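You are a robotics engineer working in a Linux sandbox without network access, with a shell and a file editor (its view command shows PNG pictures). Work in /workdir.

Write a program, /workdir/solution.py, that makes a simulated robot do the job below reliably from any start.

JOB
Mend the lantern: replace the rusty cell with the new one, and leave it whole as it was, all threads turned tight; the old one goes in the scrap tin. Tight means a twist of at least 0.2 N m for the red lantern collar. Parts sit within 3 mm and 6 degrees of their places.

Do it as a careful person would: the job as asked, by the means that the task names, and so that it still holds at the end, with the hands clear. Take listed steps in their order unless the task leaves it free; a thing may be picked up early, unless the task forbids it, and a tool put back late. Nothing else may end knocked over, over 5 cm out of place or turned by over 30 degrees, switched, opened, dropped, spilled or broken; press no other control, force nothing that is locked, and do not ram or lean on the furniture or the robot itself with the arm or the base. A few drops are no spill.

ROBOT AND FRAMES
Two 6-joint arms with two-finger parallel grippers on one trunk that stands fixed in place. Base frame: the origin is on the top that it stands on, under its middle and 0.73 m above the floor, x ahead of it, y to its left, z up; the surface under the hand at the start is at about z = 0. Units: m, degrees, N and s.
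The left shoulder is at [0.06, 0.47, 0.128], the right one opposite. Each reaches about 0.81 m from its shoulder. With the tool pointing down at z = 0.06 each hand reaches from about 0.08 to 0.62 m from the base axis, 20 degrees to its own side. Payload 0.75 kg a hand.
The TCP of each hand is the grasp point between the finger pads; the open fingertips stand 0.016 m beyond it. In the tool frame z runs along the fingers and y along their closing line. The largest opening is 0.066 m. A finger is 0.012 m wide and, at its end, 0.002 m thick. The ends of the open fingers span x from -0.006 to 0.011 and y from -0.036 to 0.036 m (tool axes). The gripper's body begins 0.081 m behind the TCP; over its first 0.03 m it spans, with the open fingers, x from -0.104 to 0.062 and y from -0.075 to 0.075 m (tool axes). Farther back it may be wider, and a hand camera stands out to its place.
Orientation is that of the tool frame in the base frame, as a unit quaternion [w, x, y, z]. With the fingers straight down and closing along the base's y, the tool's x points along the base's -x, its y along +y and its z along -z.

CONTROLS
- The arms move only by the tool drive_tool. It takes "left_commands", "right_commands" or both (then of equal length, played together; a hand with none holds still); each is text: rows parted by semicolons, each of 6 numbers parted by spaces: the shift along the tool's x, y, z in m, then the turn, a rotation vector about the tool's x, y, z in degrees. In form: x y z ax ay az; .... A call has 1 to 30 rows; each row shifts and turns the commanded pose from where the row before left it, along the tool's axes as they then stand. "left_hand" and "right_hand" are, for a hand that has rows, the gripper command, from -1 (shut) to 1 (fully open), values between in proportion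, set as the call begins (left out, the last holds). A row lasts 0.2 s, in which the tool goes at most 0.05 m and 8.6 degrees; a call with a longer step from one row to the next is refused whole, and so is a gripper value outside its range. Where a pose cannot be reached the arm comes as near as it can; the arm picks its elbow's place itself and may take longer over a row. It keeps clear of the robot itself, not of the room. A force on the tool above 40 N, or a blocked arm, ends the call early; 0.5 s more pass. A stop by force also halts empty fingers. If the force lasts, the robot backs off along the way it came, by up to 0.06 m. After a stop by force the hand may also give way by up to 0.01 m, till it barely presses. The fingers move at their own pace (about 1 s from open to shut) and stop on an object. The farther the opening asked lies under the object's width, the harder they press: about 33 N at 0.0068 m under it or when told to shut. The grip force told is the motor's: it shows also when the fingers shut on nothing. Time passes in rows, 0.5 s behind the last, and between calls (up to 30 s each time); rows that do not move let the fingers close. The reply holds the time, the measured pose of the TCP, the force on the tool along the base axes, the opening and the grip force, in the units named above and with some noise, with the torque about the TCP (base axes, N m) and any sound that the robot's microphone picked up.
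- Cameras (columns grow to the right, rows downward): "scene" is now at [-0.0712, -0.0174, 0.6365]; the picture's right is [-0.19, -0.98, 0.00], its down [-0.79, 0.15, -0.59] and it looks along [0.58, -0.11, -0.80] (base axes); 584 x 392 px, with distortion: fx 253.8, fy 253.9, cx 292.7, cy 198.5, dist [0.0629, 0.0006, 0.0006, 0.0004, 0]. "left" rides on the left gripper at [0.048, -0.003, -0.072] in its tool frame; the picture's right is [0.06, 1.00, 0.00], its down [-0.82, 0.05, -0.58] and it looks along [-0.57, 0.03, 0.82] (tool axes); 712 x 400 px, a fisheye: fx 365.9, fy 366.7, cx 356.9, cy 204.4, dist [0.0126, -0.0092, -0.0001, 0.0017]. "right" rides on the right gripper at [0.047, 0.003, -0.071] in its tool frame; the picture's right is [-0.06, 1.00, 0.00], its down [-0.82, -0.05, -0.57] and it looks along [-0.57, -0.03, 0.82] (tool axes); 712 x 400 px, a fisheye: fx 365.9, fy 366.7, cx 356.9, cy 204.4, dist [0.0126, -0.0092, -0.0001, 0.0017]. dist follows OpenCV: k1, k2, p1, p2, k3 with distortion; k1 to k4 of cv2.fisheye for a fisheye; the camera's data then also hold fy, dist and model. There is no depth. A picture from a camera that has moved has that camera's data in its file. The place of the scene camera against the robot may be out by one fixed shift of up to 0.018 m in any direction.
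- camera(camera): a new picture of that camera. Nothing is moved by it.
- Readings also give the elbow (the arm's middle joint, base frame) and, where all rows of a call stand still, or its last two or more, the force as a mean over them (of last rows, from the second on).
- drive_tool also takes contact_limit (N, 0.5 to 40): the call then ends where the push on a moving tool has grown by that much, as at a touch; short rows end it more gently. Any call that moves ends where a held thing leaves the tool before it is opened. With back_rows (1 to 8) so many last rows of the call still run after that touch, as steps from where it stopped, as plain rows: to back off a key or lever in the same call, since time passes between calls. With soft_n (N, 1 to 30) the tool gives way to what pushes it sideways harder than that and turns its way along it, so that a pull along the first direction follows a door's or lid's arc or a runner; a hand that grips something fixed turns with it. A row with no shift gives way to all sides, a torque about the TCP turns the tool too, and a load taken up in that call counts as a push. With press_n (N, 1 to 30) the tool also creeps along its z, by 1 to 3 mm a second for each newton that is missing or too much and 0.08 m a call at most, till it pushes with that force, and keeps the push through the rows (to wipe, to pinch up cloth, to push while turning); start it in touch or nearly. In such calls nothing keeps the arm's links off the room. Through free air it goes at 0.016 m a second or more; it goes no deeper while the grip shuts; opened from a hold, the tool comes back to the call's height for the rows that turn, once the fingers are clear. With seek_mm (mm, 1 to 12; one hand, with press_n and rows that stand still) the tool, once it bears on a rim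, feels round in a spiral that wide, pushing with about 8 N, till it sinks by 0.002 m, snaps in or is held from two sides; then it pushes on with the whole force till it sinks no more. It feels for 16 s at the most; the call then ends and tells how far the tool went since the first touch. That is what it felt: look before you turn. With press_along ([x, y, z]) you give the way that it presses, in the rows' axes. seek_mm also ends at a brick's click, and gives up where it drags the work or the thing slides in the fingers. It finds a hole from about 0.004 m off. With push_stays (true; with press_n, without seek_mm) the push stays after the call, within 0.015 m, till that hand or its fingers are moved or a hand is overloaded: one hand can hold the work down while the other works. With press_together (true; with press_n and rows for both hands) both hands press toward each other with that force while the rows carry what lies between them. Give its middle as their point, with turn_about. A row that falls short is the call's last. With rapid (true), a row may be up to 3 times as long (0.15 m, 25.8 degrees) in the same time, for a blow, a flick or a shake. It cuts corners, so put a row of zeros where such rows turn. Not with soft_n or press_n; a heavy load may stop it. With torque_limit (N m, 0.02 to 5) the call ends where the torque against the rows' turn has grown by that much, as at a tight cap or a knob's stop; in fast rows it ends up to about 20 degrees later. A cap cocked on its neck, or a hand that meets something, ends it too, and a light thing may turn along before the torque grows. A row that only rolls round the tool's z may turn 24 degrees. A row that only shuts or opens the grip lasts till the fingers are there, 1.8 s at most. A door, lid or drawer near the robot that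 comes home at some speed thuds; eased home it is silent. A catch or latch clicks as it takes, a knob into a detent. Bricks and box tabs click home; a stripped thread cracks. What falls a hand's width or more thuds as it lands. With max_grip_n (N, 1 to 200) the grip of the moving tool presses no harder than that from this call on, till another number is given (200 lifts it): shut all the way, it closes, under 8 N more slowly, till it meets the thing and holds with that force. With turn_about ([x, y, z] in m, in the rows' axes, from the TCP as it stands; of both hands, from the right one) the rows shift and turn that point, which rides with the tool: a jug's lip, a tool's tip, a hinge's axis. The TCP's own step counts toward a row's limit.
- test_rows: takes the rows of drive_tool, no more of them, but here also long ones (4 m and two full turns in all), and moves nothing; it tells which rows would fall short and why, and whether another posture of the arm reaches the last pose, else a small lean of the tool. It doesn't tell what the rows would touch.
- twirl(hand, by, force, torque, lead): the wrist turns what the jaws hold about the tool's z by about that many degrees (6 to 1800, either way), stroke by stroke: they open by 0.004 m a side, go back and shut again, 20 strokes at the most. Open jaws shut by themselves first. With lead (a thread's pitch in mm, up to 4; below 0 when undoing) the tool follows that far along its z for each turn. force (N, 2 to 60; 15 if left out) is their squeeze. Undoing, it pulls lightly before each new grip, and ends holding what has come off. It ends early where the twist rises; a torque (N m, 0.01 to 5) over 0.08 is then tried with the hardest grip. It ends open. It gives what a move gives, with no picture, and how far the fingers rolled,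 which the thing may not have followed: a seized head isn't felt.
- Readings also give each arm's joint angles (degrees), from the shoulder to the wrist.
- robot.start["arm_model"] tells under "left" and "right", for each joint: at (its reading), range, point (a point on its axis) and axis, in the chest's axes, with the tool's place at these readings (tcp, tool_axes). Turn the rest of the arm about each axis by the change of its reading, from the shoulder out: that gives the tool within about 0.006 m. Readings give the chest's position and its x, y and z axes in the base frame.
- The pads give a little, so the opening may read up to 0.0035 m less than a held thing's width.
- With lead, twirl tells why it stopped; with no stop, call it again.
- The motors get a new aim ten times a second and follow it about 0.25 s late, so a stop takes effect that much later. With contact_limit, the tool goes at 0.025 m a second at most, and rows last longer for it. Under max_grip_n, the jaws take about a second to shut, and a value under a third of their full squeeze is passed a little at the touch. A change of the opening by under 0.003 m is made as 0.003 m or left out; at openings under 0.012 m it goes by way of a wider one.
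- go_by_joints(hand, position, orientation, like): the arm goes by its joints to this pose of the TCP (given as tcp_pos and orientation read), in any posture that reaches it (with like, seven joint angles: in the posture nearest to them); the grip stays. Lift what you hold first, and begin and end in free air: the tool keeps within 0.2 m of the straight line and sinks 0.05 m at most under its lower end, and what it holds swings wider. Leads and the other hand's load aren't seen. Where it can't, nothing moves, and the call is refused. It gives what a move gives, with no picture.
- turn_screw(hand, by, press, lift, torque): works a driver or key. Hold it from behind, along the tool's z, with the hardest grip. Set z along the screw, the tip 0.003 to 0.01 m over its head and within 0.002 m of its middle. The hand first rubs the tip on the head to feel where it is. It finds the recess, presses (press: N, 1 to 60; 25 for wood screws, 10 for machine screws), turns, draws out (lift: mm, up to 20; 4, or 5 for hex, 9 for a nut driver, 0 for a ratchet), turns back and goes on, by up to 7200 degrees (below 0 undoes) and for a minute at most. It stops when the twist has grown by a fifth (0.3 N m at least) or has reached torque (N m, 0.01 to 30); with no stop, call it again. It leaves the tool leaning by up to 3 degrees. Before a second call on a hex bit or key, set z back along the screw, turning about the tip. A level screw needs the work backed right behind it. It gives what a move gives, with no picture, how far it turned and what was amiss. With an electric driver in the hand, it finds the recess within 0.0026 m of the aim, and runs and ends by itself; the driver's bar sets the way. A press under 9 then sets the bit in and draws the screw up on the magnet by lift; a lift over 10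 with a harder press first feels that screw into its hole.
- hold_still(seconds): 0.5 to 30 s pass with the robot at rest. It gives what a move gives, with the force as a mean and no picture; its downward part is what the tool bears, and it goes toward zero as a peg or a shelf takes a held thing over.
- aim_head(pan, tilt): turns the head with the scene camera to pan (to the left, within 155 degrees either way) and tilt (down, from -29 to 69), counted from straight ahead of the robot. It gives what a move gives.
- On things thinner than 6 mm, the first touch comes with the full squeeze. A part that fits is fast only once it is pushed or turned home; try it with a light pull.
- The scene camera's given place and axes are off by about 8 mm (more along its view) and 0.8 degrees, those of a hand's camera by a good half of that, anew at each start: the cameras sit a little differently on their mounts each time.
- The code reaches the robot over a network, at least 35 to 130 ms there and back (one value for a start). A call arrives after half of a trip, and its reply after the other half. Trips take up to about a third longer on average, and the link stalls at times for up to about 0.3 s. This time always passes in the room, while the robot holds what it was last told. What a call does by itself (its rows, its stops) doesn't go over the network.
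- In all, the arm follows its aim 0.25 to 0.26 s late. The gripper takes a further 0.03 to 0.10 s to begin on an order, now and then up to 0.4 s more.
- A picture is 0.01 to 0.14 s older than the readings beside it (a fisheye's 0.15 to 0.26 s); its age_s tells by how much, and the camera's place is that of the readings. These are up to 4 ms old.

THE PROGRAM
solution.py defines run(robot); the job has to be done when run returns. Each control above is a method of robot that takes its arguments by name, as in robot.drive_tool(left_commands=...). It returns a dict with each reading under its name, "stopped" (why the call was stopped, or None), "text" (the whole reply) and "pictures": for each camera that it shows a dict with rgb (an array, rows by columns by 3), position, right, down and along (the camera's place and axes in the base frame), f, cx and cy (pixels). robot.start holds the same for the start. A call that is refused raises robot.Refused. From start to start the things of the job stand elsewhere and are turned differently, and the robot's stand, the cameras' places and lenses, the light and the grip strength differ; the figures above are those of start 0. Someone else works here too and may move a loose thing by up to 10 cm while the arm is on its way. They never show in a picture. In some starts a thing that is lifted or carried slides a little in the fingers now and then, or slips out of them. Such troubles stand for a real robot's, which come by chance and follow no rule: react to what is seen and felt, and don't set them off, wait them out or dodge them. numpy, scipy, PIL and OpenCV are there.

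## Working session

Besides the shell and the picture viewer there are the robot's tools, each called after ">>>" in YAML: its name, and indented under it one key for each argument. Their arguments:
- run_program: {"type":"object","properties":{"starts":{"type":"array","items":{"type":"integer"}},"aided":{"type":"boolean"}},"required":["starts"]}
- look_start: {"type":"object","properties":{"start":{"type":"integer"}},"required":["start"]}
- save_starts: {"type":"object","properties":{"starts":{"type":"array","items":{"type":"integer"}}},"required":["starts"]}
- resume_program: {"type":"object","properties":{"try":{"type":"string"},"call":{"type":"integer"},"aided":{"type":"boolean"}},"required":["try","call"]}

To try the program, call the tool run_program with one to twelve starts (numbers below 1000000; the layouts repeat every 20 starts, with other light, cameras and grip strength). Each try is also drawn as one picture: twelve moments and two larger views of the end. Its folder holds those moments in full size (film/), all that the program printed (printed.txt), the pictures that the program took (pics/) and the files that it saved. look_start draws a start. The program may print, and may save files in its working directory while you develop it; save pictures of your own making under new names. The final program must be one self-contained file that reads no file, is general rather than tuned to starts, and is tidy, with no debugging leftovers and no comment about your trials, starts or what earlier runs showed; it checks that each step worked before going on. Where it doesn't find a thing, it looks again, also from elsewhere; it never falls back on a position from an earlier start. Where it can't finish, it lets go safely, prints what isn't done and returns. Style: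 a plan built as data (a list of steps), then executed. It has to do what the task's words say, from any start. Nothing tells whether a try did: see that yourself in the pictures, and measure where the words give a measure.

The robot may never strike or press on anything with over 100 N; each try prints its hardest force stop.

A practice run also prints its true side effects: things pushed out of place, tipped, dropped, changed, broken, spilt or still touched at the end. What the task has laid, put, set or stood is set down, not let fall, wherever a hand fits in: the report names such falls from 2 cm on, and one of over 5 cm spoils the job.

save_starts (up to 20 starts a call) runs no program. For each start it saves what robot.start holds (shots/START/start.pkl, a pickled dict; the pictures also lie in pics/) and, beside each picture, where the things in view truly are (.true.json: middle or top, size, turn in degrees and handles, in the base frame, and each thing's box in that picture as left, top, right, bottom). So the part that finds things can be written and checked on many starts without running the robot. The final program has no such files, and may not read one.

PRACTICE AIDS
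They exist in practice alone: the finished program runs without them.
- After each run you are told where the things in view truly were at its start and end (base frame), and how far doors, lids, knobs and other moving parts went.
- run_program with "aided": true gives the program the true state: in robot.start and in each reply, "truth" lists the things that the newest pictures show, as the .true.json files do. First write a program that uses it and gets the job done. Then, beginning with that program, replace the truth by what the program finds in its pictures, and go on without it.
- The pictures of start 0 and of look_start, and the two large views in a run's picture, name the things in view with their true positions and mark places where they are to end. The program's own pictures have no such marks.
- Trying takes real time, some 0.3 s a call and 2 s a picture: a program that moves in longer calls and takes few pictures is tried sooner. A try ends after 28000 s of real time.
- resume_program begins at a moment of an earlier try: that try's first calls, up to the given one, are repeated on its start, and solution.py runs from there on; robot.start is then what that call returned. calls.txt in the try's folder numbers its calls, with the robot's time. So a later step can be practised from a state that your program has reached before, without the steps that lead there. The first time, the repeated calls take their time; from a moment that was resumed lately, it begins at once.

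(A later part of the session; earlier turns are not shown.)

```bash
cd /workdir && wc -l src/*.py dev/*.py && cat src/10_base.py src/20_arm.py
```

```text
   190 src/10_base.py
   229 src/20_arm.py
   182 src/30_calib.py
   397 src/40_shapes.py
   198 src/50_bench.py
   614 src/60_job.py
    19 dev/a3.py
    18 dev/ba1.py
    25 dev/ba2.py
    21 dev/below.py
    28 dev/c1.py
    32 dev/c2.py
    11 dev/col.py
    25 dev/col2.py
    11 dev/crop.py
    75 dev/dbg.py
    43 dev/drop1.py
    19 dev/e1.py
    31 dev/e2.py
    27 dev/e3.py
    40 dev/e4.py
    37 dev/e5.py
    44 dev/e6.py
    24 dev/e7.py
    85 dev/e8.py
    21 dev/f1.py
    14 dev/fal2.py
    20 dev/fallen.py
    76 dev/fing.py
   115 dev/fit1.py
    14 dev/fl.py
    17 dev/fr.py
    29 dev/fr2.py
    36 dev/geo.py
    18 dev/hint.py
    34 dev/k1.py
    35 dev/k2.py
    13 dev/kin.py
    39 dev/lib0.py
    12 dev/mont.py
    33 dev/off.py
    27 dev/off2.py
     7 dev/plot.py
    22 dev/rec.py
     5 dev/res.py
    26 dev/s1.py
    32 dev/s2.py
    15 dev/s3.py
    34 dev/slip.py
     6 dev/sub.py
    16 dev/t1.py
    11 dev/t2.py
     9 dev/t3.py
    16 dev/t4.py
    16 dev/t5.py
    13 dev/t6.py
    13 dev/tab.py
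    55 dev/tex.py
    16 dev/upr.py
  3290 total
import cv2
import numpy as np
from scipy.optimize import least_squares
from scipy.spatial import KDTree
from scipy.spatial.transform import Rotation

UP = np.array([0.0, 0.0, 1.0])
TOOL_DOWN = np.diag([-1.0, 1.0, -1.0])
MAX_OPENING = 0.066


class Trouble(Exception):
    """A step cannot be finished."""


class Mishap(Trouble):
    """An attempt failed in a way that another attempt may mend."""


# ---------------------------------------------------------------- geometry

def rotation(vector):
    return cv2.Rodrigues(np.asarray(vector, float))[0]


def rotation_vector(matrix):
    return Rotation.from_matrix(matrix).as_rotvec()


def about_z(angle):
    return rotation([0.0, 0.0, angle])


def unit(v):
    return v / (np.linalg.norm(v, axis=-1, keepdims=True) + 1e-12)


def at_height(point, z):
    return np.array([point[0], point[1], z])


def gap(a, b):
    return float(np.hypot(a[0] - b[0], a[1] - b[1]))


def bearing(a, b):
    return float(np.arctan2(b[1] - a[1], b[0] - a[0]))


def wrapped(angle, period=2 * np.pi):
    return (angle + period / 2) % period - period / 2


class Pose:
    """A rigid frame: axes R (as columns) and origin p."""

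    def __init__(self, R, p):
        self.R, self.p = np.asarray(R, float), np.asarray(p, float)

    def __matmul__(self, other):
        return Pose(self.R @ other.R, self.R @ other.p + self.p)

    def inverse(self):
        return Pose(self.R.T, -self.R.T @ self.p)

    def apply(self, points):
        return np.asarray(points) @ self.R.T + self.p

    def local(self, points):
        return (np.asarray(points) - self.p) @ self.R

    def shifted(self, shift):
        return Pose(self.R, self.p + shift)

    def nudged(self, x):
        """Shifted by x[:3] and turned about its origin by x[3:], both in the parent's axes."""
        return Pose(rotation(x[3:6]) @ self.R, self.p + x[:3])

    def error_to(self, other):
        return np.r_[other.p - self.p, rotation_vector(other.R @ self.R.T)]


def hand_pose(point, yaw, lean=0.0, roll=0.0):
    """Fingers down, the camera looking towards yaw, the fingertips leaning that way by lean."""
    return Pose(about_z(yaw) @ rotation([0, -lean, 0]) @ rotation([roll, 0, 0]) @ TOOL_DOWN, point)


def yaw_of(pose):
    return float(np.arctan2(-pose.R[0, 1], pose.R[1, 1]))


# ---------------------------------------------------------------- pictures

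class View:
    """A picture with its lens and its camera's pose."""

    def __init__(self, data):
        self.rgb = np.asarray(data["rgb"], np.float32)
        self.f = np.array([data["f"], data.get("fy", data["f"])])
        self.centre = np.array([data["cx"], data["cy"]])
        self.k = np.r_[data.get("dist", []), np.zeros(5)]
        self.fisheye = data.get("model") == "fisheye"
        u, _, v = np.linalg.svd(np.array([data["right"], data["down"], data["along"]], float).T)
        self.pose = Pose(u @ v, data["position"])
        self.joints = self.opening = self.tool = self.held = None
        self.tensors, self.colours = {}, {}

    def pixels(self, points, pose=None):
        x, y, z = np.moveaxis((pose or self.pose).local(points), -1, 0)
        k = self.k
        if self.fisheye:
            r = np.hypot(x, y) + 1e-12
            t = np.arctan2(r, z)
            s = np.minimum(t * t, 2.5)
            scale = t * (1 + s * (k[0] + s * (k[1] + s * (k[2] + s * k[3])))) / r
        else:
            z = np.maximum(z, 1e-3)
            s = (x * x + y * y) / (z * z)
            scale = (1 + s * (k[0] + s * k[1])) / z
        return np.stack([x * scale, y * scale], -1) * self.f + self.centre

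    def rays(self, pixels):
        q = (np.asarray(pixels, float) - self.centre) / self.f
        d = np.linalg.norm(q, axis=-1, keepdims=True) + 1e-12
        t, k = d, self.k
        for _ in range(8):
            s = t * t
            t = d / (1 + s * (k[0] + s * (k[1] + self.fisheye * s * (k[2] + s * k[3]))))
        t = t if self.fisheye else np.arctan(t)
        return np.concatenate([q / d * np.sin(t), np.cos(t)], -1) @ self.pose.R.T

    def on_plane(self, pixels, z):
        rays = self.rays(pixels)
        return self.pose.p + rays * (z - self.pose.p[2]) / np.minimum(rays[..., 2:], -1e-3)

    def inside(self, pixels, margin=4):
        size = np.array(self.rgb.shape[1::-1])
        return np.all((pixels >= margin) & (pixels <= size - 1 - margin), axis=-1)


def sample(image, pixels):
    """The image's values at these (fractional) pixels."""
    flat = np.asarray(pixels, np.float32).reshape(-1, 2)
    count = len(flat)
    flat = np.concatenate([flat, np.zeros((1024 - count % 1024, 2), np.float32)]).reshape(-1, 1024, 2)
    values = cv2.remap(image, flat, None, cv2.INTER_LINEAR, borderMode=cv2.BORDER_REPLICATE)
    return values.reshape(-1, *image.shape[2:])[:count].reshape(*np.shape(pixels)[:-1], *image.shape[2:])


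def redness(rgb):
    return (rgb[..., 0] - rgb[..., 1]) / (rgb.sum(-1) + 30)


def blueness(rgb):
    return (rgb[..., 2] - rgb[..., 0]) / (rgb.sum(-1) + 30)


def ramp(value, low, high):
    return np.clip((value - low) / (high - low), 0, 1)


def image_normals(view, pose, points, tangents):
    """Pixels of a contour, and its normals there (to the left of the tangents' way)."""
    pixels = view.pixels(points, pose)
    along = unit(view.pixels(points + 1e-4 * unit(tangents), pose) - pixels)
    return pixels, np.stack([along[:, 1], -along[:, 0]], -1)


def find_edges(view, pixels, normals, reach, rate):
    """Seeks along each normal the step that rate(inner colour, outer colour) likes best."""
    steps = np.arange(-reach - 2, reach + 2.01, 0.5)
    profile = sample(view.rgb, pixels[:, None] + normals[:, None] * steps[:, None])
    slope = np.linalg.norm(profile[:, 6:-2] - profile[:, 2:-6], axis=-1)
    steps = steps[4:-4]
    merit = rate(profile[:, :-8], profile[:, 8:]) * np.sqrt(slope) * np.exp(-0.5 * (steps / (reach + 1)) ** 2)
    found = pixels + normals * steps[merit.argmax(1), None]
    fine = np.arange(-2.5, 2.51, 0.5)
    for _ in range(2):
        profile = sample(view.rgb, found[:, None] + normals[:, None] * fine[:, None])
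        profile = profile - profile[:, :1]
        rise = profile[:, -1:]
        share = np.clip((profile * rise).sum(-1) / ((rise * rise).sum(-1) + 1), 0, 1)
        found = found + normals * (2.5 - 0.25 * (share[:, 1:] + share[:, :-1]).sum(1))[:, None]
    return found, (merit.max(1) > 1.0) & view.inside(found)


def solve(residuals, start, scale):
    """Robust least squares; residuals are in standard deviations."""
    return least_squares(residuals, start, loss="soft_l1", x_scale=scale, max_nfev=25).x


# ---------------------------------------------------------------- arms

JOINTS = [0, 1, 3, 4, 5, 6]
OFFSET_SPREAD = np.radians([1.0, 0.8, 0.8, 2.0, 2.0, 2.0])
FRICTION_BAND = np.radians([0.08, 0.6, 0.35, 0.08, 0.15, 0.1])
STRAIGHT_ELBOW, EASY_ELBOW = np.radians([15, 24])
MOST_BACKWARD, LEAST_WRIST = np.radians([-27, 12])
FIRM_PUSH = 9.0


class Arm:
    """One arm: its kinematics, its calibration, and motion that allows for joint friction."""

    def __init__(self, robot, side):
        self.robot, self.side = robot, side
        start = robot.start
        model, chest = start["arm_model"][side], np.array(start["chest position"])
        self.home_joints = np.radians(model["at"])[JOINTS]
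        self.limits = np.radians(model["range"])[JOINTS]
        self.limits[1, 0], self.limits[4, 0] = MOST_BACKWARD, LEAST_WRIST
        self.pivots = np.array(model["point"])[JOINTS] + chest
        self.axes = unit(np.array(model["axis"])[JOINTS])
        u, _, v = np.linalg.svd(np.array(model["tool_axes"]).T)
        self.home = Pose(u @ v, np.array(model["tcp"]) + chest)
        self.shoulder = self.pivots[1]
        self.origin = np.zeros(3)
        self.offsets = np.zeros(6)
        self.band = FRICTION_BAND.copy()
        self.slack = np.zeros(6)
        self.read(start)
        self.given_mount = self.pose.inverse() @ View(start["pictures"][side]).pose
        self.mount = self.given_mount
        self.command = self.joints.copy()
        self.held = self.grip = None
        self.calibrated = self.parked = False

    def chain(self, joints):
        """The tool's pose and the Jacobian at these joint angles."""
        R, t, pivots, axes = np.eye(3), np.zeros(3), [], []
        for pivot, axis, angle in zip(self.pivots, self.axes, joints - self.home_joints):
            pivots.append(R @ pivot + t)
            axes.append(R @ axis)
            turn = rotation(axis * angle)
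            t, R = t + R @ (pivot - turn @ pivot), R @ turn
        pose = Pose(R, t) @ self.home
        return pose.shifted(self.origin), np.vstack([np.cross(axes, pose.p - np.array(pivots)).T, np.array(axes).T])

    def forward(self, joints):
        return self.chain(joints)[0]

    def inverse(self, pose, seed):
        """Joint readings at which the tool truly has this pose, or None."""
        joints = seed + self.offsets
        for _ in range(40):
            now, jacobian = self.chain(joints)
            error = now.error_to(pose)
            if np.abs(error).max() < 1e-5:
                joints = joints - self.offsets
                within = (joints > self.limits[:, 0] + 0.04) & (joints < self.limits[:, 1] - 0.04)
                return joints if within.all() else None
            step = np.linalg.solve(jacobian.T @ jacobian + 1e-6 * np.eye(6), jacobian.T @ error)
            joints = joints + step * min(1.0, 0.3 / np.abs(step).max())
            joints[2], joints[4] = max(joints[2], STRAIGHT_ELBOW), max(joints[4], 0.5 * LEAST_WRIST)
        return None

    def reaches(self, pose):
        """Whether the pose lies well within reach, in the usual elbow-up posture."""
        heading = bearing(self.shoulder, pose.p)
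        seed = self.home_joints.copy()
        seed[1:5] = np.radians([10, 80, 0, 90])
        for joint, wanted in ((0, heading), (5, yaw_of(pose))):
            now, jacobian = self.chain(seed)
            has = bearing(self.shoulder, now.p) if joint == 0 else yaw_of(now)
            seed[joint] += wrapped(wanted - has) * np.sign(jacobian[5, joint])
        seed[5] = wrapped(seed[5])
        joints = self.inverse(pose, seed)
        return joints is not None and joints[2] > EASY_ELBOW

    @property
    def pose(self):
        """The tool's true pose."""
        return self.forward(self.joints + self.offsets)

    def read(self, reply):
        """Takes a reply's readings; the TCP's position sharpens the rounded joint angles."""
        side = self.side
        joints = np.radians(reply[side + "_joint angles"])[JOINTS]
        pose, jacobian = self.chain(joints)
        lever = jacobian[:3]
        miss = self.origin + reply[side + "_tcp_pos"] - pose.p
        self.joints = joints + lever.T @ np.linalg.solve(lever @ lever.T + 0.06 * np.eye(3), miss)
        self.opening = reply[side + "_gripper_width"]
        self.squeeze = reply[side + "_gripper_force"]  #DBG
        self.force = np.array(reply[side + "_force"])
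        self.moment = np.array(reply[side + "_moment"])
        self.reply = reply

    def call(self, control, **arguments):
        self.read(getattr(self.robot, control)(**arguments))
        return self.reply

    def send(self, commands, opening=None, **options):
        """Drives the commanded pose through these joint angles, one row each."""
        if opening is not None:
            options[self.side + "_hand"] = float(np.clip(2 * opening / MAX_OPENING - 1, -1, 1))
        poses = [self.forward(joints) for joints in [self.command, *commands]]
        steps = [a.inverse() @ b for a, b in zip(poses, poses[1:])]
        rows = [" ".join(f"{v:.5f}" for v in np.r_[s.p, np.degrees(rotation_vector(s.R))]) for s in steps]
        reply = self.call("drive_tool", **{self.side + "_commands": ";".join(rows)}, **options)
        self.command = commands[-1]
        if reply["stopped"]:
            self.command, self.slack = self.joints.copy(), np.zeros(6)
            raise Mishap(f"the {self.side} arm was {reply['stopped'].split(';')[0]}")
        return reply

    def path(self, goal, stride, swing=0.11):
        """Joint readings along the straight way to the goal; the wrist never rolls through its back."""
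        start = self.pose
        headings = [bearing(self.shoulder, pose.p) for pose in (start, goal)]
        twist = headings[1] + wrapped(yaw_of(goal) - headings[1]) - headings[0] - wrapped(yaw_of(start) - headings[0])
        tilt = rotation_vector(about_z(-twist) @ goal.R @ start.R.T)
        count = int(max(1, np.ceil(np.linalg.norm(goal.p - start.p) / stride),
                        np.ceil(np.linalg.norm(tilt + twist * UP) / swing)))
        way = [self.joints]
        for share in np.arange(1, count + 1) / count:
            turn = about_z(share * twist) @ rotation(share * tilt)
            joints = self.inverse(Pose(turn @ start.R, start.p + share * (goal.p - start.p)), way[-1])
            if joints is not None:
                way += self.rows_between(way[-1], joints)
        if joints is None:
            raise Mishap(f"the {self.side} arm cannot reach {goal.p.round(3)}")
        return way[1:]

    def rows_between(self, start, end):
        """Joint angles from start to end, in steps that are short enough for a row."""
        speeds = [self.chain(joints)[1] @ (end - start) for joints in (start, (start + end) / 2, end)]
        rows = np.linalg.norm(np.reshape(speeds, (3, 2, 3)), axis=2) / [0.036, 0.12]
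        return list(np.linspace(start, end, 2 + int(max(rows.max(), np.abs(end - start).max() / 0.2)))[1:])

    def follow(self, way):
        """Runs along a path in free air, leading each joint by its friction band."""
        for first in range(0, len(way), 28):
            before, command, slack = self.joints, self.command, self.slack
            rest = command - before - slack
            commands, last, lead = [], before, slack
            for joints in way[first:first + 28]:
                step = joints - last
                lead = np.where(np.abs(step) > 5e-4, 0.85 * self.band * np.sign(step), 0.8 * lead)
                if not commands and len(way) > 1:
                    commands.append(last + rest + lead)
                commands.append(joints + rest + lead)
                last = joints
            self.send(commands)
            moved = self.joints - before
            slack = np.clip(self.command - self.joints - rest, -self.band, self.band)
            sliding = (moved * lead > 0) & (np.abs(moved) > 2e-3) & (np.abs(step) > 5e-4)
            self.slack = np.where(sliding, 0.85 * self.band * np.sign(moved), slack)

    def move(self, goal, stride=0.03, within=None):
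        """Goes straight to a true pose; with within (m), corrects until it is that near."""
        for _ in range(8):
            self.follow(self.path(goal, stride))
            error = self.pose.error_to(goal)
            if within is None or np.linalg.norm(error * [1, 1, 0.5, 0.06, 0.06, 0.02]) < within:
                break

    def nudge(self, change):
        """Shifts and turns the command a little, lets the arm settle and returns the upward force."""
        joints = self.inverse(self.forward(self.command + self.offsets).nudged(change), self.command)
        if joints is None:
            raise Mishap(f"the {self.side} arm is at the end of its reach")
        return self.send([joints] * 4).get(self.side + "_mean force", self.force)[2]

    def lower(self, goal, touch=4.0, guided=(-1.0, -1.0)):
        """Feels its way down to the goal and tells whether it met something.

        guided: the heights between which other things may guide the load, and a firmer push is allowed."""
        forces, lags, push = [], [], 0.0
        trace = []  #DBG
        for _ in range(80):
            error, height = self.pose.error_to(goal), self.pose.p[2]
            touched = push > (FIRM_PUSH if guided[0] < height < guided[1] else touch)
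            if touched or error[2] > -0.0013:
                break
            if push > 2.5:
                goal, error[:2] = Pose(goal.R, at_height(self.pose.p, goal.p[2])), 0
            steer = 0.5 if height > guided[1] and error[2] < -0.006 else 0.15
            sink = max(-0.002 if push > 2.5 else -0.003, 0.45 * error[2])
            lags.append(self.command - self.joints)
            forces.append(self.nudge(np.r_[steer * error[:2], sink, 0.4 * steer * error[3:5], 0]))
            push = forces[-1] - np.median(forces[-12:-1]) if len(forces) > 2 else 0.0
            trace.append('%.1f(%.1f,%.1f)F%.1f' % (self.pose.p[2] * 1000, *mm(self.pose.error_to(goal)[:2]), forces[-1]))  #DBG
        log('lower', touched, ' '.join(trace if len(trace) < 12 else trace[:-8:3] + trace[-8:]), 'maxF %.1f' % max(forces[:-2] or [0]))  #DBG
        if touched:
            self.send([self.joints + np.median(lags[-7:], axis=0)] * 3)
        return touched

    def roll(self, angle, rise=0.0, pace=0.35):
        """Rolls the command about the tool's axis."""
        start, commands = self.forward(self.command + self.offsets), [self.command]
        count = int(np.ceil(abs(angle) / pace))
        for share in np.arange(1, count + 1) / count:
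            commands.append(self.inverse(Pose(start.R @ about_z(share * angle), start.p + share * rise * UP), commands[-1]))
            if commands[-1] is None:
                raise Mishap(f"the {self.side} wrist cannot roll that far")
        self.send(commands[1:])

    def set_opening(self, opening, **options):
        self.send([self.command] * 3, opening=opening, **options)

    def release(self):
        self.set_opening(MAX_OPENING)
        self.held = self.grip = None

    def holds(self):
        """Whether the part that was gripped is still between the fingers."""
        return self.held is not None and abs(self.opening - self.held.width) < 0.012

    def look(self):
        """A picture from the hand's camera, taken at rest, with its true pose."""
        self.call("hold_still", seconds=0.5)
        view = View(self.robot.camera(camera=self.side)["pictures"][self.side])
        view.joints, view.opening, view.tool = self.joints, self.opening, self.pose
        view.pose = view.tool @ self.mount
        if self.held:
            view.held = view.tool @ self.grip, self.held.model
        seen(self, view)  #DBG
        return view
```

```bash
cd /workdir && cat src/60_job.py | head -420
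```

```text
# ---------------------------------------------------------------- the job

SQUEEZE = 25
PITCH, COLLAR_TIGHT, TIGHT_TWIST = 0.004, 0.038, 0.32
GOOD_FIT, SURE_FIT = 0.42, 0.5
MIDDLE_LEAN = np.radians(7)
AIMS = 1e-3 * np.array([(0, 0, 0), (0, 0, 0), (1.5, 0, 0), (-1.5, 0, 0), (0, 1.5, 0), (0, -1.5, 0)])

# Views of the lantern for calibration: yaw, lean and roll in degrees, then distance and height in m.
SURVEY = [(0, 0, 0, 0.045, 0.17), (50, 0, 0, 0.04, 0.17), (50, 0, 0, 0.09, 0.22), (0, 20, 15, 0.09, 0.18),
          (-50, 0, 0, 0.04, 0.17), (-50, -12, -15, 0.02, 0.19), (0, 0, 0, 0.1, 0.16), (-10, 0, 0, 0.02, 0.2),
          (0, 10, -15, 0.07, 0.17), (90, 0, 0, 0.05, 0.17), (30, -15, 0, 0.0, 0.17), (-30, 25, 0, 0.11, 0.15)]


class Job:
    def __init__(self, robot):
        self.robot, self.bench = robot, Bench()
        self.worker, self.helper = self.arms = [Arm(robot, "left"), Arm(robot, "right")]
        self.twists = []

    # ---- getting about

    def rise(self, arm):
        goal = self.bench.lifted(arm, arm.pose) if self.bench.lantern else arm.pose
        if goal.p[2] > arm.pose.p[2] + 0.004:
            arm.move(goal, stride=0.008)

    def travel(self, arm, goal, within=None):
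        """Up, across and down to the goal, with the other arm out of the way."""
        self.park(self.helper if arm is self.worker else self.worker)
        arm.parked = False
        above = self.bench.lifted(arm, goal)
        if gap(arm.pose.p, goal.p) > 0.015 or np.linalg.norm(arm.pose.error_to(goal)[3:]) > 0.2:
            self.rise(arm)
            arm.move(above, stride=0.012 if arm.held else 0.03, within=within if above.p[2] < goal.p[2] + 0.004 else None)
        if np.abs(arm.pose.error_to(goal) * [1, 1, 1, 0.1, 0.1, 0.1]).max() > 0.003:
            arm.move(goal, stride=0.012, within=within)

    def park(self, arm):
        if not arm.parked:
            self.rise(arm)
            arm.move(hand_pose([0.32, 0.9 * arm.shoulder[1], 0.24], 0.0))
            arm.parked = True

    def arm_for(self, point):
        """The worker if it reaches this point, else the helper; calibrated."""
        arm = self.worker
        if least_lean(arm, point) is None and gap(point, self.helper.shoulder) < gap(point, arm.shoulder) + 0.1:
            arm = self.helper
        self.survey(arm)
        return arm

    # ---- calibrating

    def survey_pose(self, arm, yaw, lean, roll, back, height):
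        """One view of the lantern, swung towards the shoulder until the arm reaches it."""
        centre = self.bench.lantern.p
        heading = bearing(arm.shoulder, centre)
        yaw, lean, roll = np.radians([yaw, lean, roll]) * [np.sign(arm.shoulder[1]), 1, 1] + [heading, 0, 0]
        pose = hand_pose(about_z(yaw) @ [-back, -np.tan(roll) * (height - 0.03), height], yaw, lean, roll)
        for swing in np.radians(np.arange(0, 45, 5)):
            swung = self.bench.lifted(arm, Pose(rotation(swing * about_z(heading) @ [0, -1, 0]), centre) @ pose)
            if arm.reaches(swung.shifted(0.005 * UP)):
                return swung
        return None

    def survey(self, arm):
        """Calibrates an arm and its camera on the lantern; the first arm also measures the lantern's place."""
        if arm.calibrated:
            return
        bench, known, views, cameras, mount = self.bench, self.worker.calibrated, [], [], None
        for entry in SURVEY:
            pose = self.survey_pose(arm, *entry)
            if pose is None:
                continue
            self.travel(arm, pose)
            view = arm.look()
            if mount is None:
                mount = fit_mount(view, arm.given_mount)
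                arm.mount = mount or arm.mount
                view.pose = view.tool @ arm.mount
            if not known and not views:
                bench.place_lantern(match_foot(view, bench.lantern.p) or bench.lantern)
            camera = fit_camera(view, bench.lantern)
            if camera is not None:
                views.append(view)
                cameras.append(camera)
        if len(views) < 4:
            raise Mishap(f"the {arm.side} camera does not see the lantern")
        lantern, screws, miss = calibrate(arm, views, cameras, bench.lantern, known)
        log('calib', arm.side, len(views), screws, '%.2f' % miss, dg(arm.offsets), mm(arm.mount.p), mm(lantern.p), dg(rotation_vector(lantern.R)))  #DBG
        if screws < 5 or miss > 1.5:
            raise Mishap(f"the {arm.side} camera's views of the lantern do not agree")
        arm.calibrated = True
        if known:
            arm.origin = bench.lantern.p - lantern.p
        else:
            bench.place_lantern(lantern)

    # ---- finding things

    def look_over(self, pan=0):
        """A picture of the whole bench from the head, with both arms out of the way."""
        for arm in self.arms:
            self.park(arm)
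        self.robot.aim_head(pan=pan, tilt=58)
        self.robot.hold_still(seconds=0.5)
        return self.aligned(View(self.robot.camera(camera="scene")["pictures"]["scene"]))

    def aligned(self, view):
        """The head's picture, with its camera shifted so that the lantern shows where it has been measured."""
        if self.worker.calibrated:
            centre = self.bench.lantern.p
            for foot, _ in spot_colour(view, FOOT, bench_grid(centre, 0.06, 0.003), 1):
                view.pose = view.pose.shifted(centre - foot)
        return view

    def look_at(self, arm, point, turn=0.0):
        """A picture of this point from the hand's camera, or None where the arm does not get there."""
        vantage = self.bench.vantage(arm, point, bearing(arm.shoulder, point) + turn)
        if vantage is None:
            return None
        self.travel(arm, vantage)
        return arm.look()

    def hints(self, view, part):
        """Places at which the head's picture shows something like the part."""
        places = self.bench.places_for(part, [0.3, 0, 0], 0.48, 0.006)
        return [place for place, _ in spot_colour(view, part.model, places, 4)]

    def recognise(self, arm, part, point, turn=0.0):
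        """Looks for the part on the bench round this point, and notes its pose if it is there."""
        view = self.look_at(arm, point, turn)
        if view is None:
            return False
        spots = spot_colour(view, part.model, self.bench.places_for(part, point, 0.14, 0.004), 4)
        fits = [part.model.fit(view, place) for place, _ in spots]
        pose, score = best(fit for fit in fits if not part.fallen or self.bench.vacant(part.model.middle(fit[0])[None], part)[0])
        log('recognise', part.name, pose and (mm(pose.p), dg(attitude(pose))), '%.2f' % score)  #DBG
        shown(view, part.model, pose, '%s %.2f' % (part.name, score))  #DBG
        if score > GOOD_FIT:
            part.pose, part.place = pose, ON_BENCH
        return score > GOOD_FIT

    def guesses(self, part):
        """Where to look for a part, and from which side: where it was, then at the head's hints."""
        if part.place == ON_BENCH and part.pose is not None:
            yield from ((part.middle, turn) for turn in (0.0, 0.8, -0.8))
        for pan, turn in ((0, 0.0), (20, 0.8), (-20, -0.8)):
            yield from ((place, turn) for place in self.hints(self.look_over(pan), part))

    def locate(self, part, arm=None):
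        """Finds a part on the bench, standing or else fallen; returns the arm that has seen it."""
        for fallen in sorted({part.fallen, part.shape in FALLEN}):
            part.fallen = fallen
            for point, turn in self.guesses(part):
                finder = arm or self.arm_for(point)
                if self.recognise(finder, part, point, turn):
                    self.settle_attitude(finder, part)
                    return finder
        raise Trouble(f"the {part.name} is not to be found")

    def settle_attitude(self, arm, part):
        """Looks at one end of a lying part to tell which it is, and notes when a part stands upright."""
        heading, tilt = attitude(part.pose)
        if part.fallen and tilt > 0.01:
            turn = wrapped(heading - bearing(arm.shoulder, part.middle), np.pi) if tilt < 3 else 0.6
            self.recognise(arm, part, part.middle, turn)
        if part.fallen and attitude(part.pose)[1] < 0.1:
            part.fallen, part.pose = False, upright(at_height(part.middle, 0.0))

    def fit_standing(self, view, part, pose):
        """The pose near this one at which the part stands, and its score."""
        sunk = part.place != ON_BENCH and part.seat < NECK_TOP - 0.01
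        span = 0.01 if part.place == ON_BENCH else 0.005
        return fit_shape(view, part.shape, pose, on_level(span), NECK_TOP - part.seat if sunk else -1.0)

    def refine(self, arm, part):
        """Measures a part that stands right under the hand."""
        view = arm.look()
        pose, score = self.fit_standing(view, part, part.pose)
        log('refine', part.name, mm(pose.p), mm(pose.p - part.pose.p), '%.2f' % score)  #DBG
        shown(view, part.shape, pose, '%s refine %.2f' % (part.name, score))  #DBG
        if score < GOOD_FIT - 0.1:
            self.doubt(part)
            raise Mishap(f"the {part.name} is not where it was")
        part.pose = pose

    def doubt(self, part):
        """Notes that a part may have fallen over; unless it was on the bench, it may be anywhere."""
        part.fallen = True
        if part.place != ON_BENCH:
            part.place, part.pose = LOST, self.bench.seat_pose(part).shifted(0.02 * UP)

    def shows_in_tin(self, view, part):
        floor = self.bench.tin.pose.apply(bench_grid(0.02 * UP, 0.032, 0.004) * [1.4, 1, 1])
        share = sample(colour_map(view, part.shape.colour), view.pixels(floor)).mean()
        log('in tin?', '%.2f' % share)  #DBG
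        return share > 0.06

    def seek(self, part):
        """Finds a lost part: in its seat, in the tin or on the bench."""
        view = self.look_at(self.worker, self.bench.lantern.p)
        pose, score = self.fit_standing(view, part, self.bench.seat_pose(part))
        log('in seat?', part.name, mm(pose.p - self.bench.lantern.p), '%.2f' % score)  #DBG
        shown(view, part.shape, pose, '%s seat? %.2f' % (part.name, score))  #DBG
        if score > SURE_FIT:
            part.place, part.pose, part.fallen = IN_LANTERN, pose, False
            return
        if part.shape is OLD_CELL:
            tin = self.bench.tin
            if self.shows_in_tin(self.locate(tin).look(), part):
                part.place, part.pose, part.fallen = IN_TIN, upright(at_height(tin.pose.p, TIN_FLOOR)), False
                return
        self.locate(part)

    def check_grip(self, arm):
        """Measures how the held part lies in the fingers; a tilt is believed only if it fits clearly better."""
        part, view = arm.held, arm.look()
        if not arm.holds():
            raise Mishap(f"the {part.name} has left the fingers")
        x, y, z = view.tool.R.T
        guess = view.tool @ arm.grip
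        pivot = np.r_[np.cross(y, guess.p - view.tool.apply(PAD)), y]
        shifts = [free(x, 0.003, 0.002), free(z, 0.008, 0.002), free(y, 0, 0.0005)]
        pose, score = fit_shape(view, part.model, guess, shifts)
        s0 = score  #DBG
        for start, freedoms in ((guess.shifted(-0.014 * UP), shifts), (guess, shifts + [(pivot, 0.1, 0.04)])):
            other = fit_shape(view, part.model, start, freedoms)
            if other[1] > score + part.shape.doubt:
                pose, score = other
        log('in hand', part.name, 'w', arm.opening, 'at', mm(pose.p), 'change', mm((pose.p - guess.p) @ view.tool.R), 'tilt', dg(attitude(pose)), '%.2f %.2f' % (s0, score))  #DBG
        shown(view, part.model, pose, '%s held %.2f' % (part.name, score))  #DBG
        if score > GOOD_FIT:
            arm.grip = view.tool.inverse() @ pose
        return view

    # ---- taking

    def pick(self, arm, part, lean):
        """Takes a part that stands upright."""
        def pose_at(yaw):
            return grasp_pose(part.pose.p + part.hold * UP, yaw, lean)

        stack = self.bench.at(IN_LANTERN) if part.place == IN_LANTERN else [part]
        yaw = self.bench.best_yaw(arm, pose_at, part.pose.p, stack)
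        if yaw is None:
            raise Trouble(f"there is no room to grip the {part.name}")
        highest = max(other.top for other in stack)
        self.travel(arm, at_least(pose_at(yaw), highest + 0.03), within=0.002)
        if part.place == ON_BENCH or part.shape is not COLLAR:
            self.refine(arm, part)
        arm.move(at_least(pose_at(yaw), min(highest + 0.024, pose_at(yaw).p[2] + 0.03)), stride=0.008)
        part.tilt = 0.0
        self.grasp(arm, part, pose_at(yaw))

    def grasp(self, arm, part, pose):
        """Feels down to the pose, shuts the fingers on the part and lifts it."""
        if not arm.lower(pose, touch=6.0) or arm.pose.p[2] < pose.p[2] + 0.004:
            arm.set_opening(0, max_grip_n=SQUEEZE)
        log('closed', part.name, arm.opening, arm.squeeze, mm(arm.pose.p))  #DBG
        if abs(arm.opening - part.width) > 0.004:
            self.doubt(part)
            raise Mishap(f"the fingers did not close on the {part.name}")
        source, part.place = part.place, IN_HAND
        arm.held, arm.grip = part, arm.pose.inverse() @ part.pose
        arm.grip.p[1] -= arm.grip.apply(part.pose.local(pose.apply(PAD)) * UP)[1]
        if source == IN_LANTERN:
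            arm.move(arm.pose.shifted((part.rim + 0.008 - part.seat) * UP), stride=0.005)
        self.rise(arm)
        view = self.check_grip(arm)
        if source == IN_LANTERN and self.bench.parts["head"].place == IN_LANTERN and not self.head_shows(view):
            self.land(arm, part.pose.p, IN_LANTERN, part.rim)
            raise Mishap(f"the light head came along with the {part.name}")

    def head_shows(self, view):
        """Whether the head's white flange covers the black neck."""
        centre = self.bench.lantern.p
        angles = bearing(centre, view.pose.p) + np.linspace(-0.6, 0.6, 9)
        flange = centre + np.c_[0.0225 * np.cos(angles), 0.0225 * np.sin(angles), 0 * angles + NECK_TOP + 0.001]
        share = np.median(sample(view.rgb, view.pixels(flange))) / np.percentile(view.rgb, 80)
        log('flange', '%.2f' % share)  #DBG
        return share > 0.4

    def turn_over(self, part):
        """Sets a fallen part down a quarter turn nearer to upright or, where there is no room to, elsewhere."""
        heading, tilt = attitude(part.pose)
        rests = np.array([0, part.model.lie, np.pi])
        stage = np.abs(rests - tilt).argmin()
        point = part.pose.apply(min(part.hold, part.shape.height / 2) * UP)
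        for wanted in rests[max(stage - 1, 0)], rests[stage]:
            for arm in self.worker, self.helper:
                for yaw in heading + np.radians(np.arange(0, 360, 30 if tilt > 3 else 180)):
                    for way in (1, -1) if tilt > 3 else (np.cos(yaw - heading),):
                        pose = grasp_pose(point, yaw, MIDDLE_LEAN + way * (wanted - tilt) / 2)
                        if self.bench.can_work(arm, pose, [part]):
                            log('turn over', part.name, arm.side, dg([heading, tilt, wanted, yaw, MIDDLE_LEAN + way * (wanted - tilt) / 2]))  #DBG
                            return arm, pose, wanted
        raise Trouble(f"there is no room to grip the fallen {part.name}")

    def stand_up(self, part, finder):
        arm, pose, part.tilt = self.turn_over(part)
        if arm is not finder:
            self.survey(arm)
            self.locate(part, arm)
            arm, pose, part.tilt = self.turn_over(part)
        self.travel(arm, at_least(pose, part.top + 0.024), within=0.002)
        self.grasp(arm, part, pose)
        self.set_down(arm, self.bench.free_spot(part, [arm] if arm is self.worker else self.arms))

    # ---- setting down

    def hover(self, arm, point, rim, without=()):
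        """Brings the held part over a point, clear of the rim, and takes a picture."""
        def pose_at(yaw):
            return carry_pose(arm.grip, point, yaw, arm.held.tilt)

        yaw = self.bench.best_yaw(arm, pose_at, point, without, np.pi / 2 * arm.held.fallen)
        if yaw is None:
            raise Mishap(f"there is no room to set the {arm.held.name} down")
        self.travel(arm, pose_at(yaw).shifted((max(rim - point[2], 0) + 0.018) * UP), within=0.002)
        return self.check_grip(arm)

    def land(self, arm, point, place, rim=0.0):
        """Lowers the held part, guided from the rim on, and lets go if it comes to rest on the point."""
        part = arm.held
        goal = carry_pose(arm.grip, point, yaw_of(arm.pose), part.tilt)
        guided = (goal.p[2] + 0.005, goal.p[2] + rim - point[2] + 0.002) if rim else (-1.0, -1.0)
        touched = arm.lower(goal.shifted(-0.012 * UP), guided=guided)
        pose = arm.pose @ arm.grip
        log('put', part.name, touched, mm(pose.p - point), 'tilt', dg(attitude(pose)))  #DBG
        if not arm.holds():
            raise Mishap(f"the {part.name} has left the fingers")
        if not touched or pose.p[2] > point[2] + (0.01 if part.fallen else 0.006):
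            return False
        part.place, part.pose = place, Pose(pose.R if part.fallen else np.eye(3), at_height(pose.p, point[2]))
        arm.release()
        arm.move(at_least(arm.pose, part.top + 0.03), stride=0.008)
        return True

    def set_down(self, arm, spot):
        """Sets the held part on a spot of the bench, after a look whether that is still bare."""
        part, point = arm.held, FALLEN[arm.held.shape].resting(spot, 0.0, arm.held.tilt).p * UP + spot
        self.bench.taken.append(spot)
        view = self.hover(arm, point, point[2] + self.bench.ceiling() - 0.014)
        around = bench_grid(spot + 0.01 * UP, 0.03, 0.005)
        around = around[in_sight(view, None, around)]
        covered = sum(sample(colour_map(view, colour), view.pixels(around)).sum() for colour in ("blue", "dull", "red"))
        log('bare?', len(around), '%.1f' % covered)  #DBG
        if covered > 15:
            raise Mishap(f"something stands where the {part.name} was to go")
        self.hover(arm, point, 0.0)
        if not self.land(arm, point, ON_BENCH):
            raise Mishap(f"the {part.name} did not come to rest on the bench")
        self.bench.taken.pop()
        if not part.fallen:
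            self.refine(arm, part)

    def into_lantern(self, arm, point):
        bench, part = self.bench, arm.held
        neck = CAPPED_NECK if bench.parts["head"].place == IN_LANTERN else NECK
        for aim in AIMS:
            view = self.hover(arm, at_height(point, part.seat), part.rim, bench.at(IN_LANTERN))
            pose, score = fit_shape(view, neck, upright(at_height(point, 0.0)), on_level(0.004))
            log('neck', mm(pose.p - bench.lantern.p), '%.2f' % score)  #DBG
            shown(view, neck, pose, 'neck %.2f' % score)  #DBG
            if score > GOOD_FIT and gap(pose.p, bench.lantern.p) < 0.006:
                point = pose.p
            if self.land(arm, at_height(point, part.seat) + aim, IN_LANTERN, part.rim):
                if part.shape is not COLLAR:
                    self.refine(arm, part)
                return
        raise Mishap(f"the {part.name} does not go into its place")

    def into_tin(self, arm, point):
        part, tin, yaw = arm.held, self.bench.tin, bearing(arm.shoulder, point)
        self.travel(arm, self.bench.lifted(arm, carry_pose(arm.grip, point + about_z(yaw) @ [-0.035, 0, 0.095], yaw)))
        view = self.check_grip(arm)
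        pose, score = TIN.fit_near(view, tin.pose)
        log('tin', mm(pose.p), mm(pose.p - point), '%.2f' % score)  #DBG
        shown(view, TIN, pose, 'tin %.2f' % score)  #DBG
        if score > GOOD_FIT:
            tin.pose = pose
        else:
            self.locate(tin, arm)
        floor = at_height(tin.pose.p, TIN_FLOOR)
        self.hover(arm, floor, tin.top, [tin])
        if not self.land(arm, floor, IN_TIN):
            raise Mishap(f"the {part.name} did not come to rest in the tin")
        if not self.shows_in_tin(arm.look(), part):
            self.doubt(part)
            raise Mishap(f"the {part.name} does not show in the tin")

    def advance(self, part, goal):
        """Moves a part once: to its goal or, to stand it up or to hand it over, to a spot of the bench."""
        bench, finder = self.bench, None
        if part.place == ON_BENCH:
            finder = self.locate(part)
            if part.fallen:
                self.stand_up(part, finder)
            if part.fallen or goal == ON_BENCH:
                return
        if goal == ON_BENCH:
            point, deliver = bench.free_spot(part, [self.worker]), self.set_down
        else:
            point, deliver = (bench.tin.pose.p, self.into_tin) if goal == IN_TIN else (bench.lantern.p, self.into_lantern)
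        arms = [self.worker, self.helper] if part.place == ON_BENCH else [self.worker]
        arm = next((arm for arm in arms if least_lean(arm, part.pose.p, point) is not None), None)
        if arm is None:
            arm, point, deliver = self.arm_for(part.pose.p), bench.free_spot(part, self.arms), self.set_down
        lean = least_lean(arm, part.pose.p, point)
        if lean is None:
            raise Trouble(f"the {part.name} is out of reach")
        log('transfer', part.name, arm.side, 'lean', dg(lean), deliver.__name__, mm(point))  #DBG
        self.survey(arm)
        if finder and arm is not finder:
            self.locate(part, arm)
        self.pick(arm, part, lean)
```

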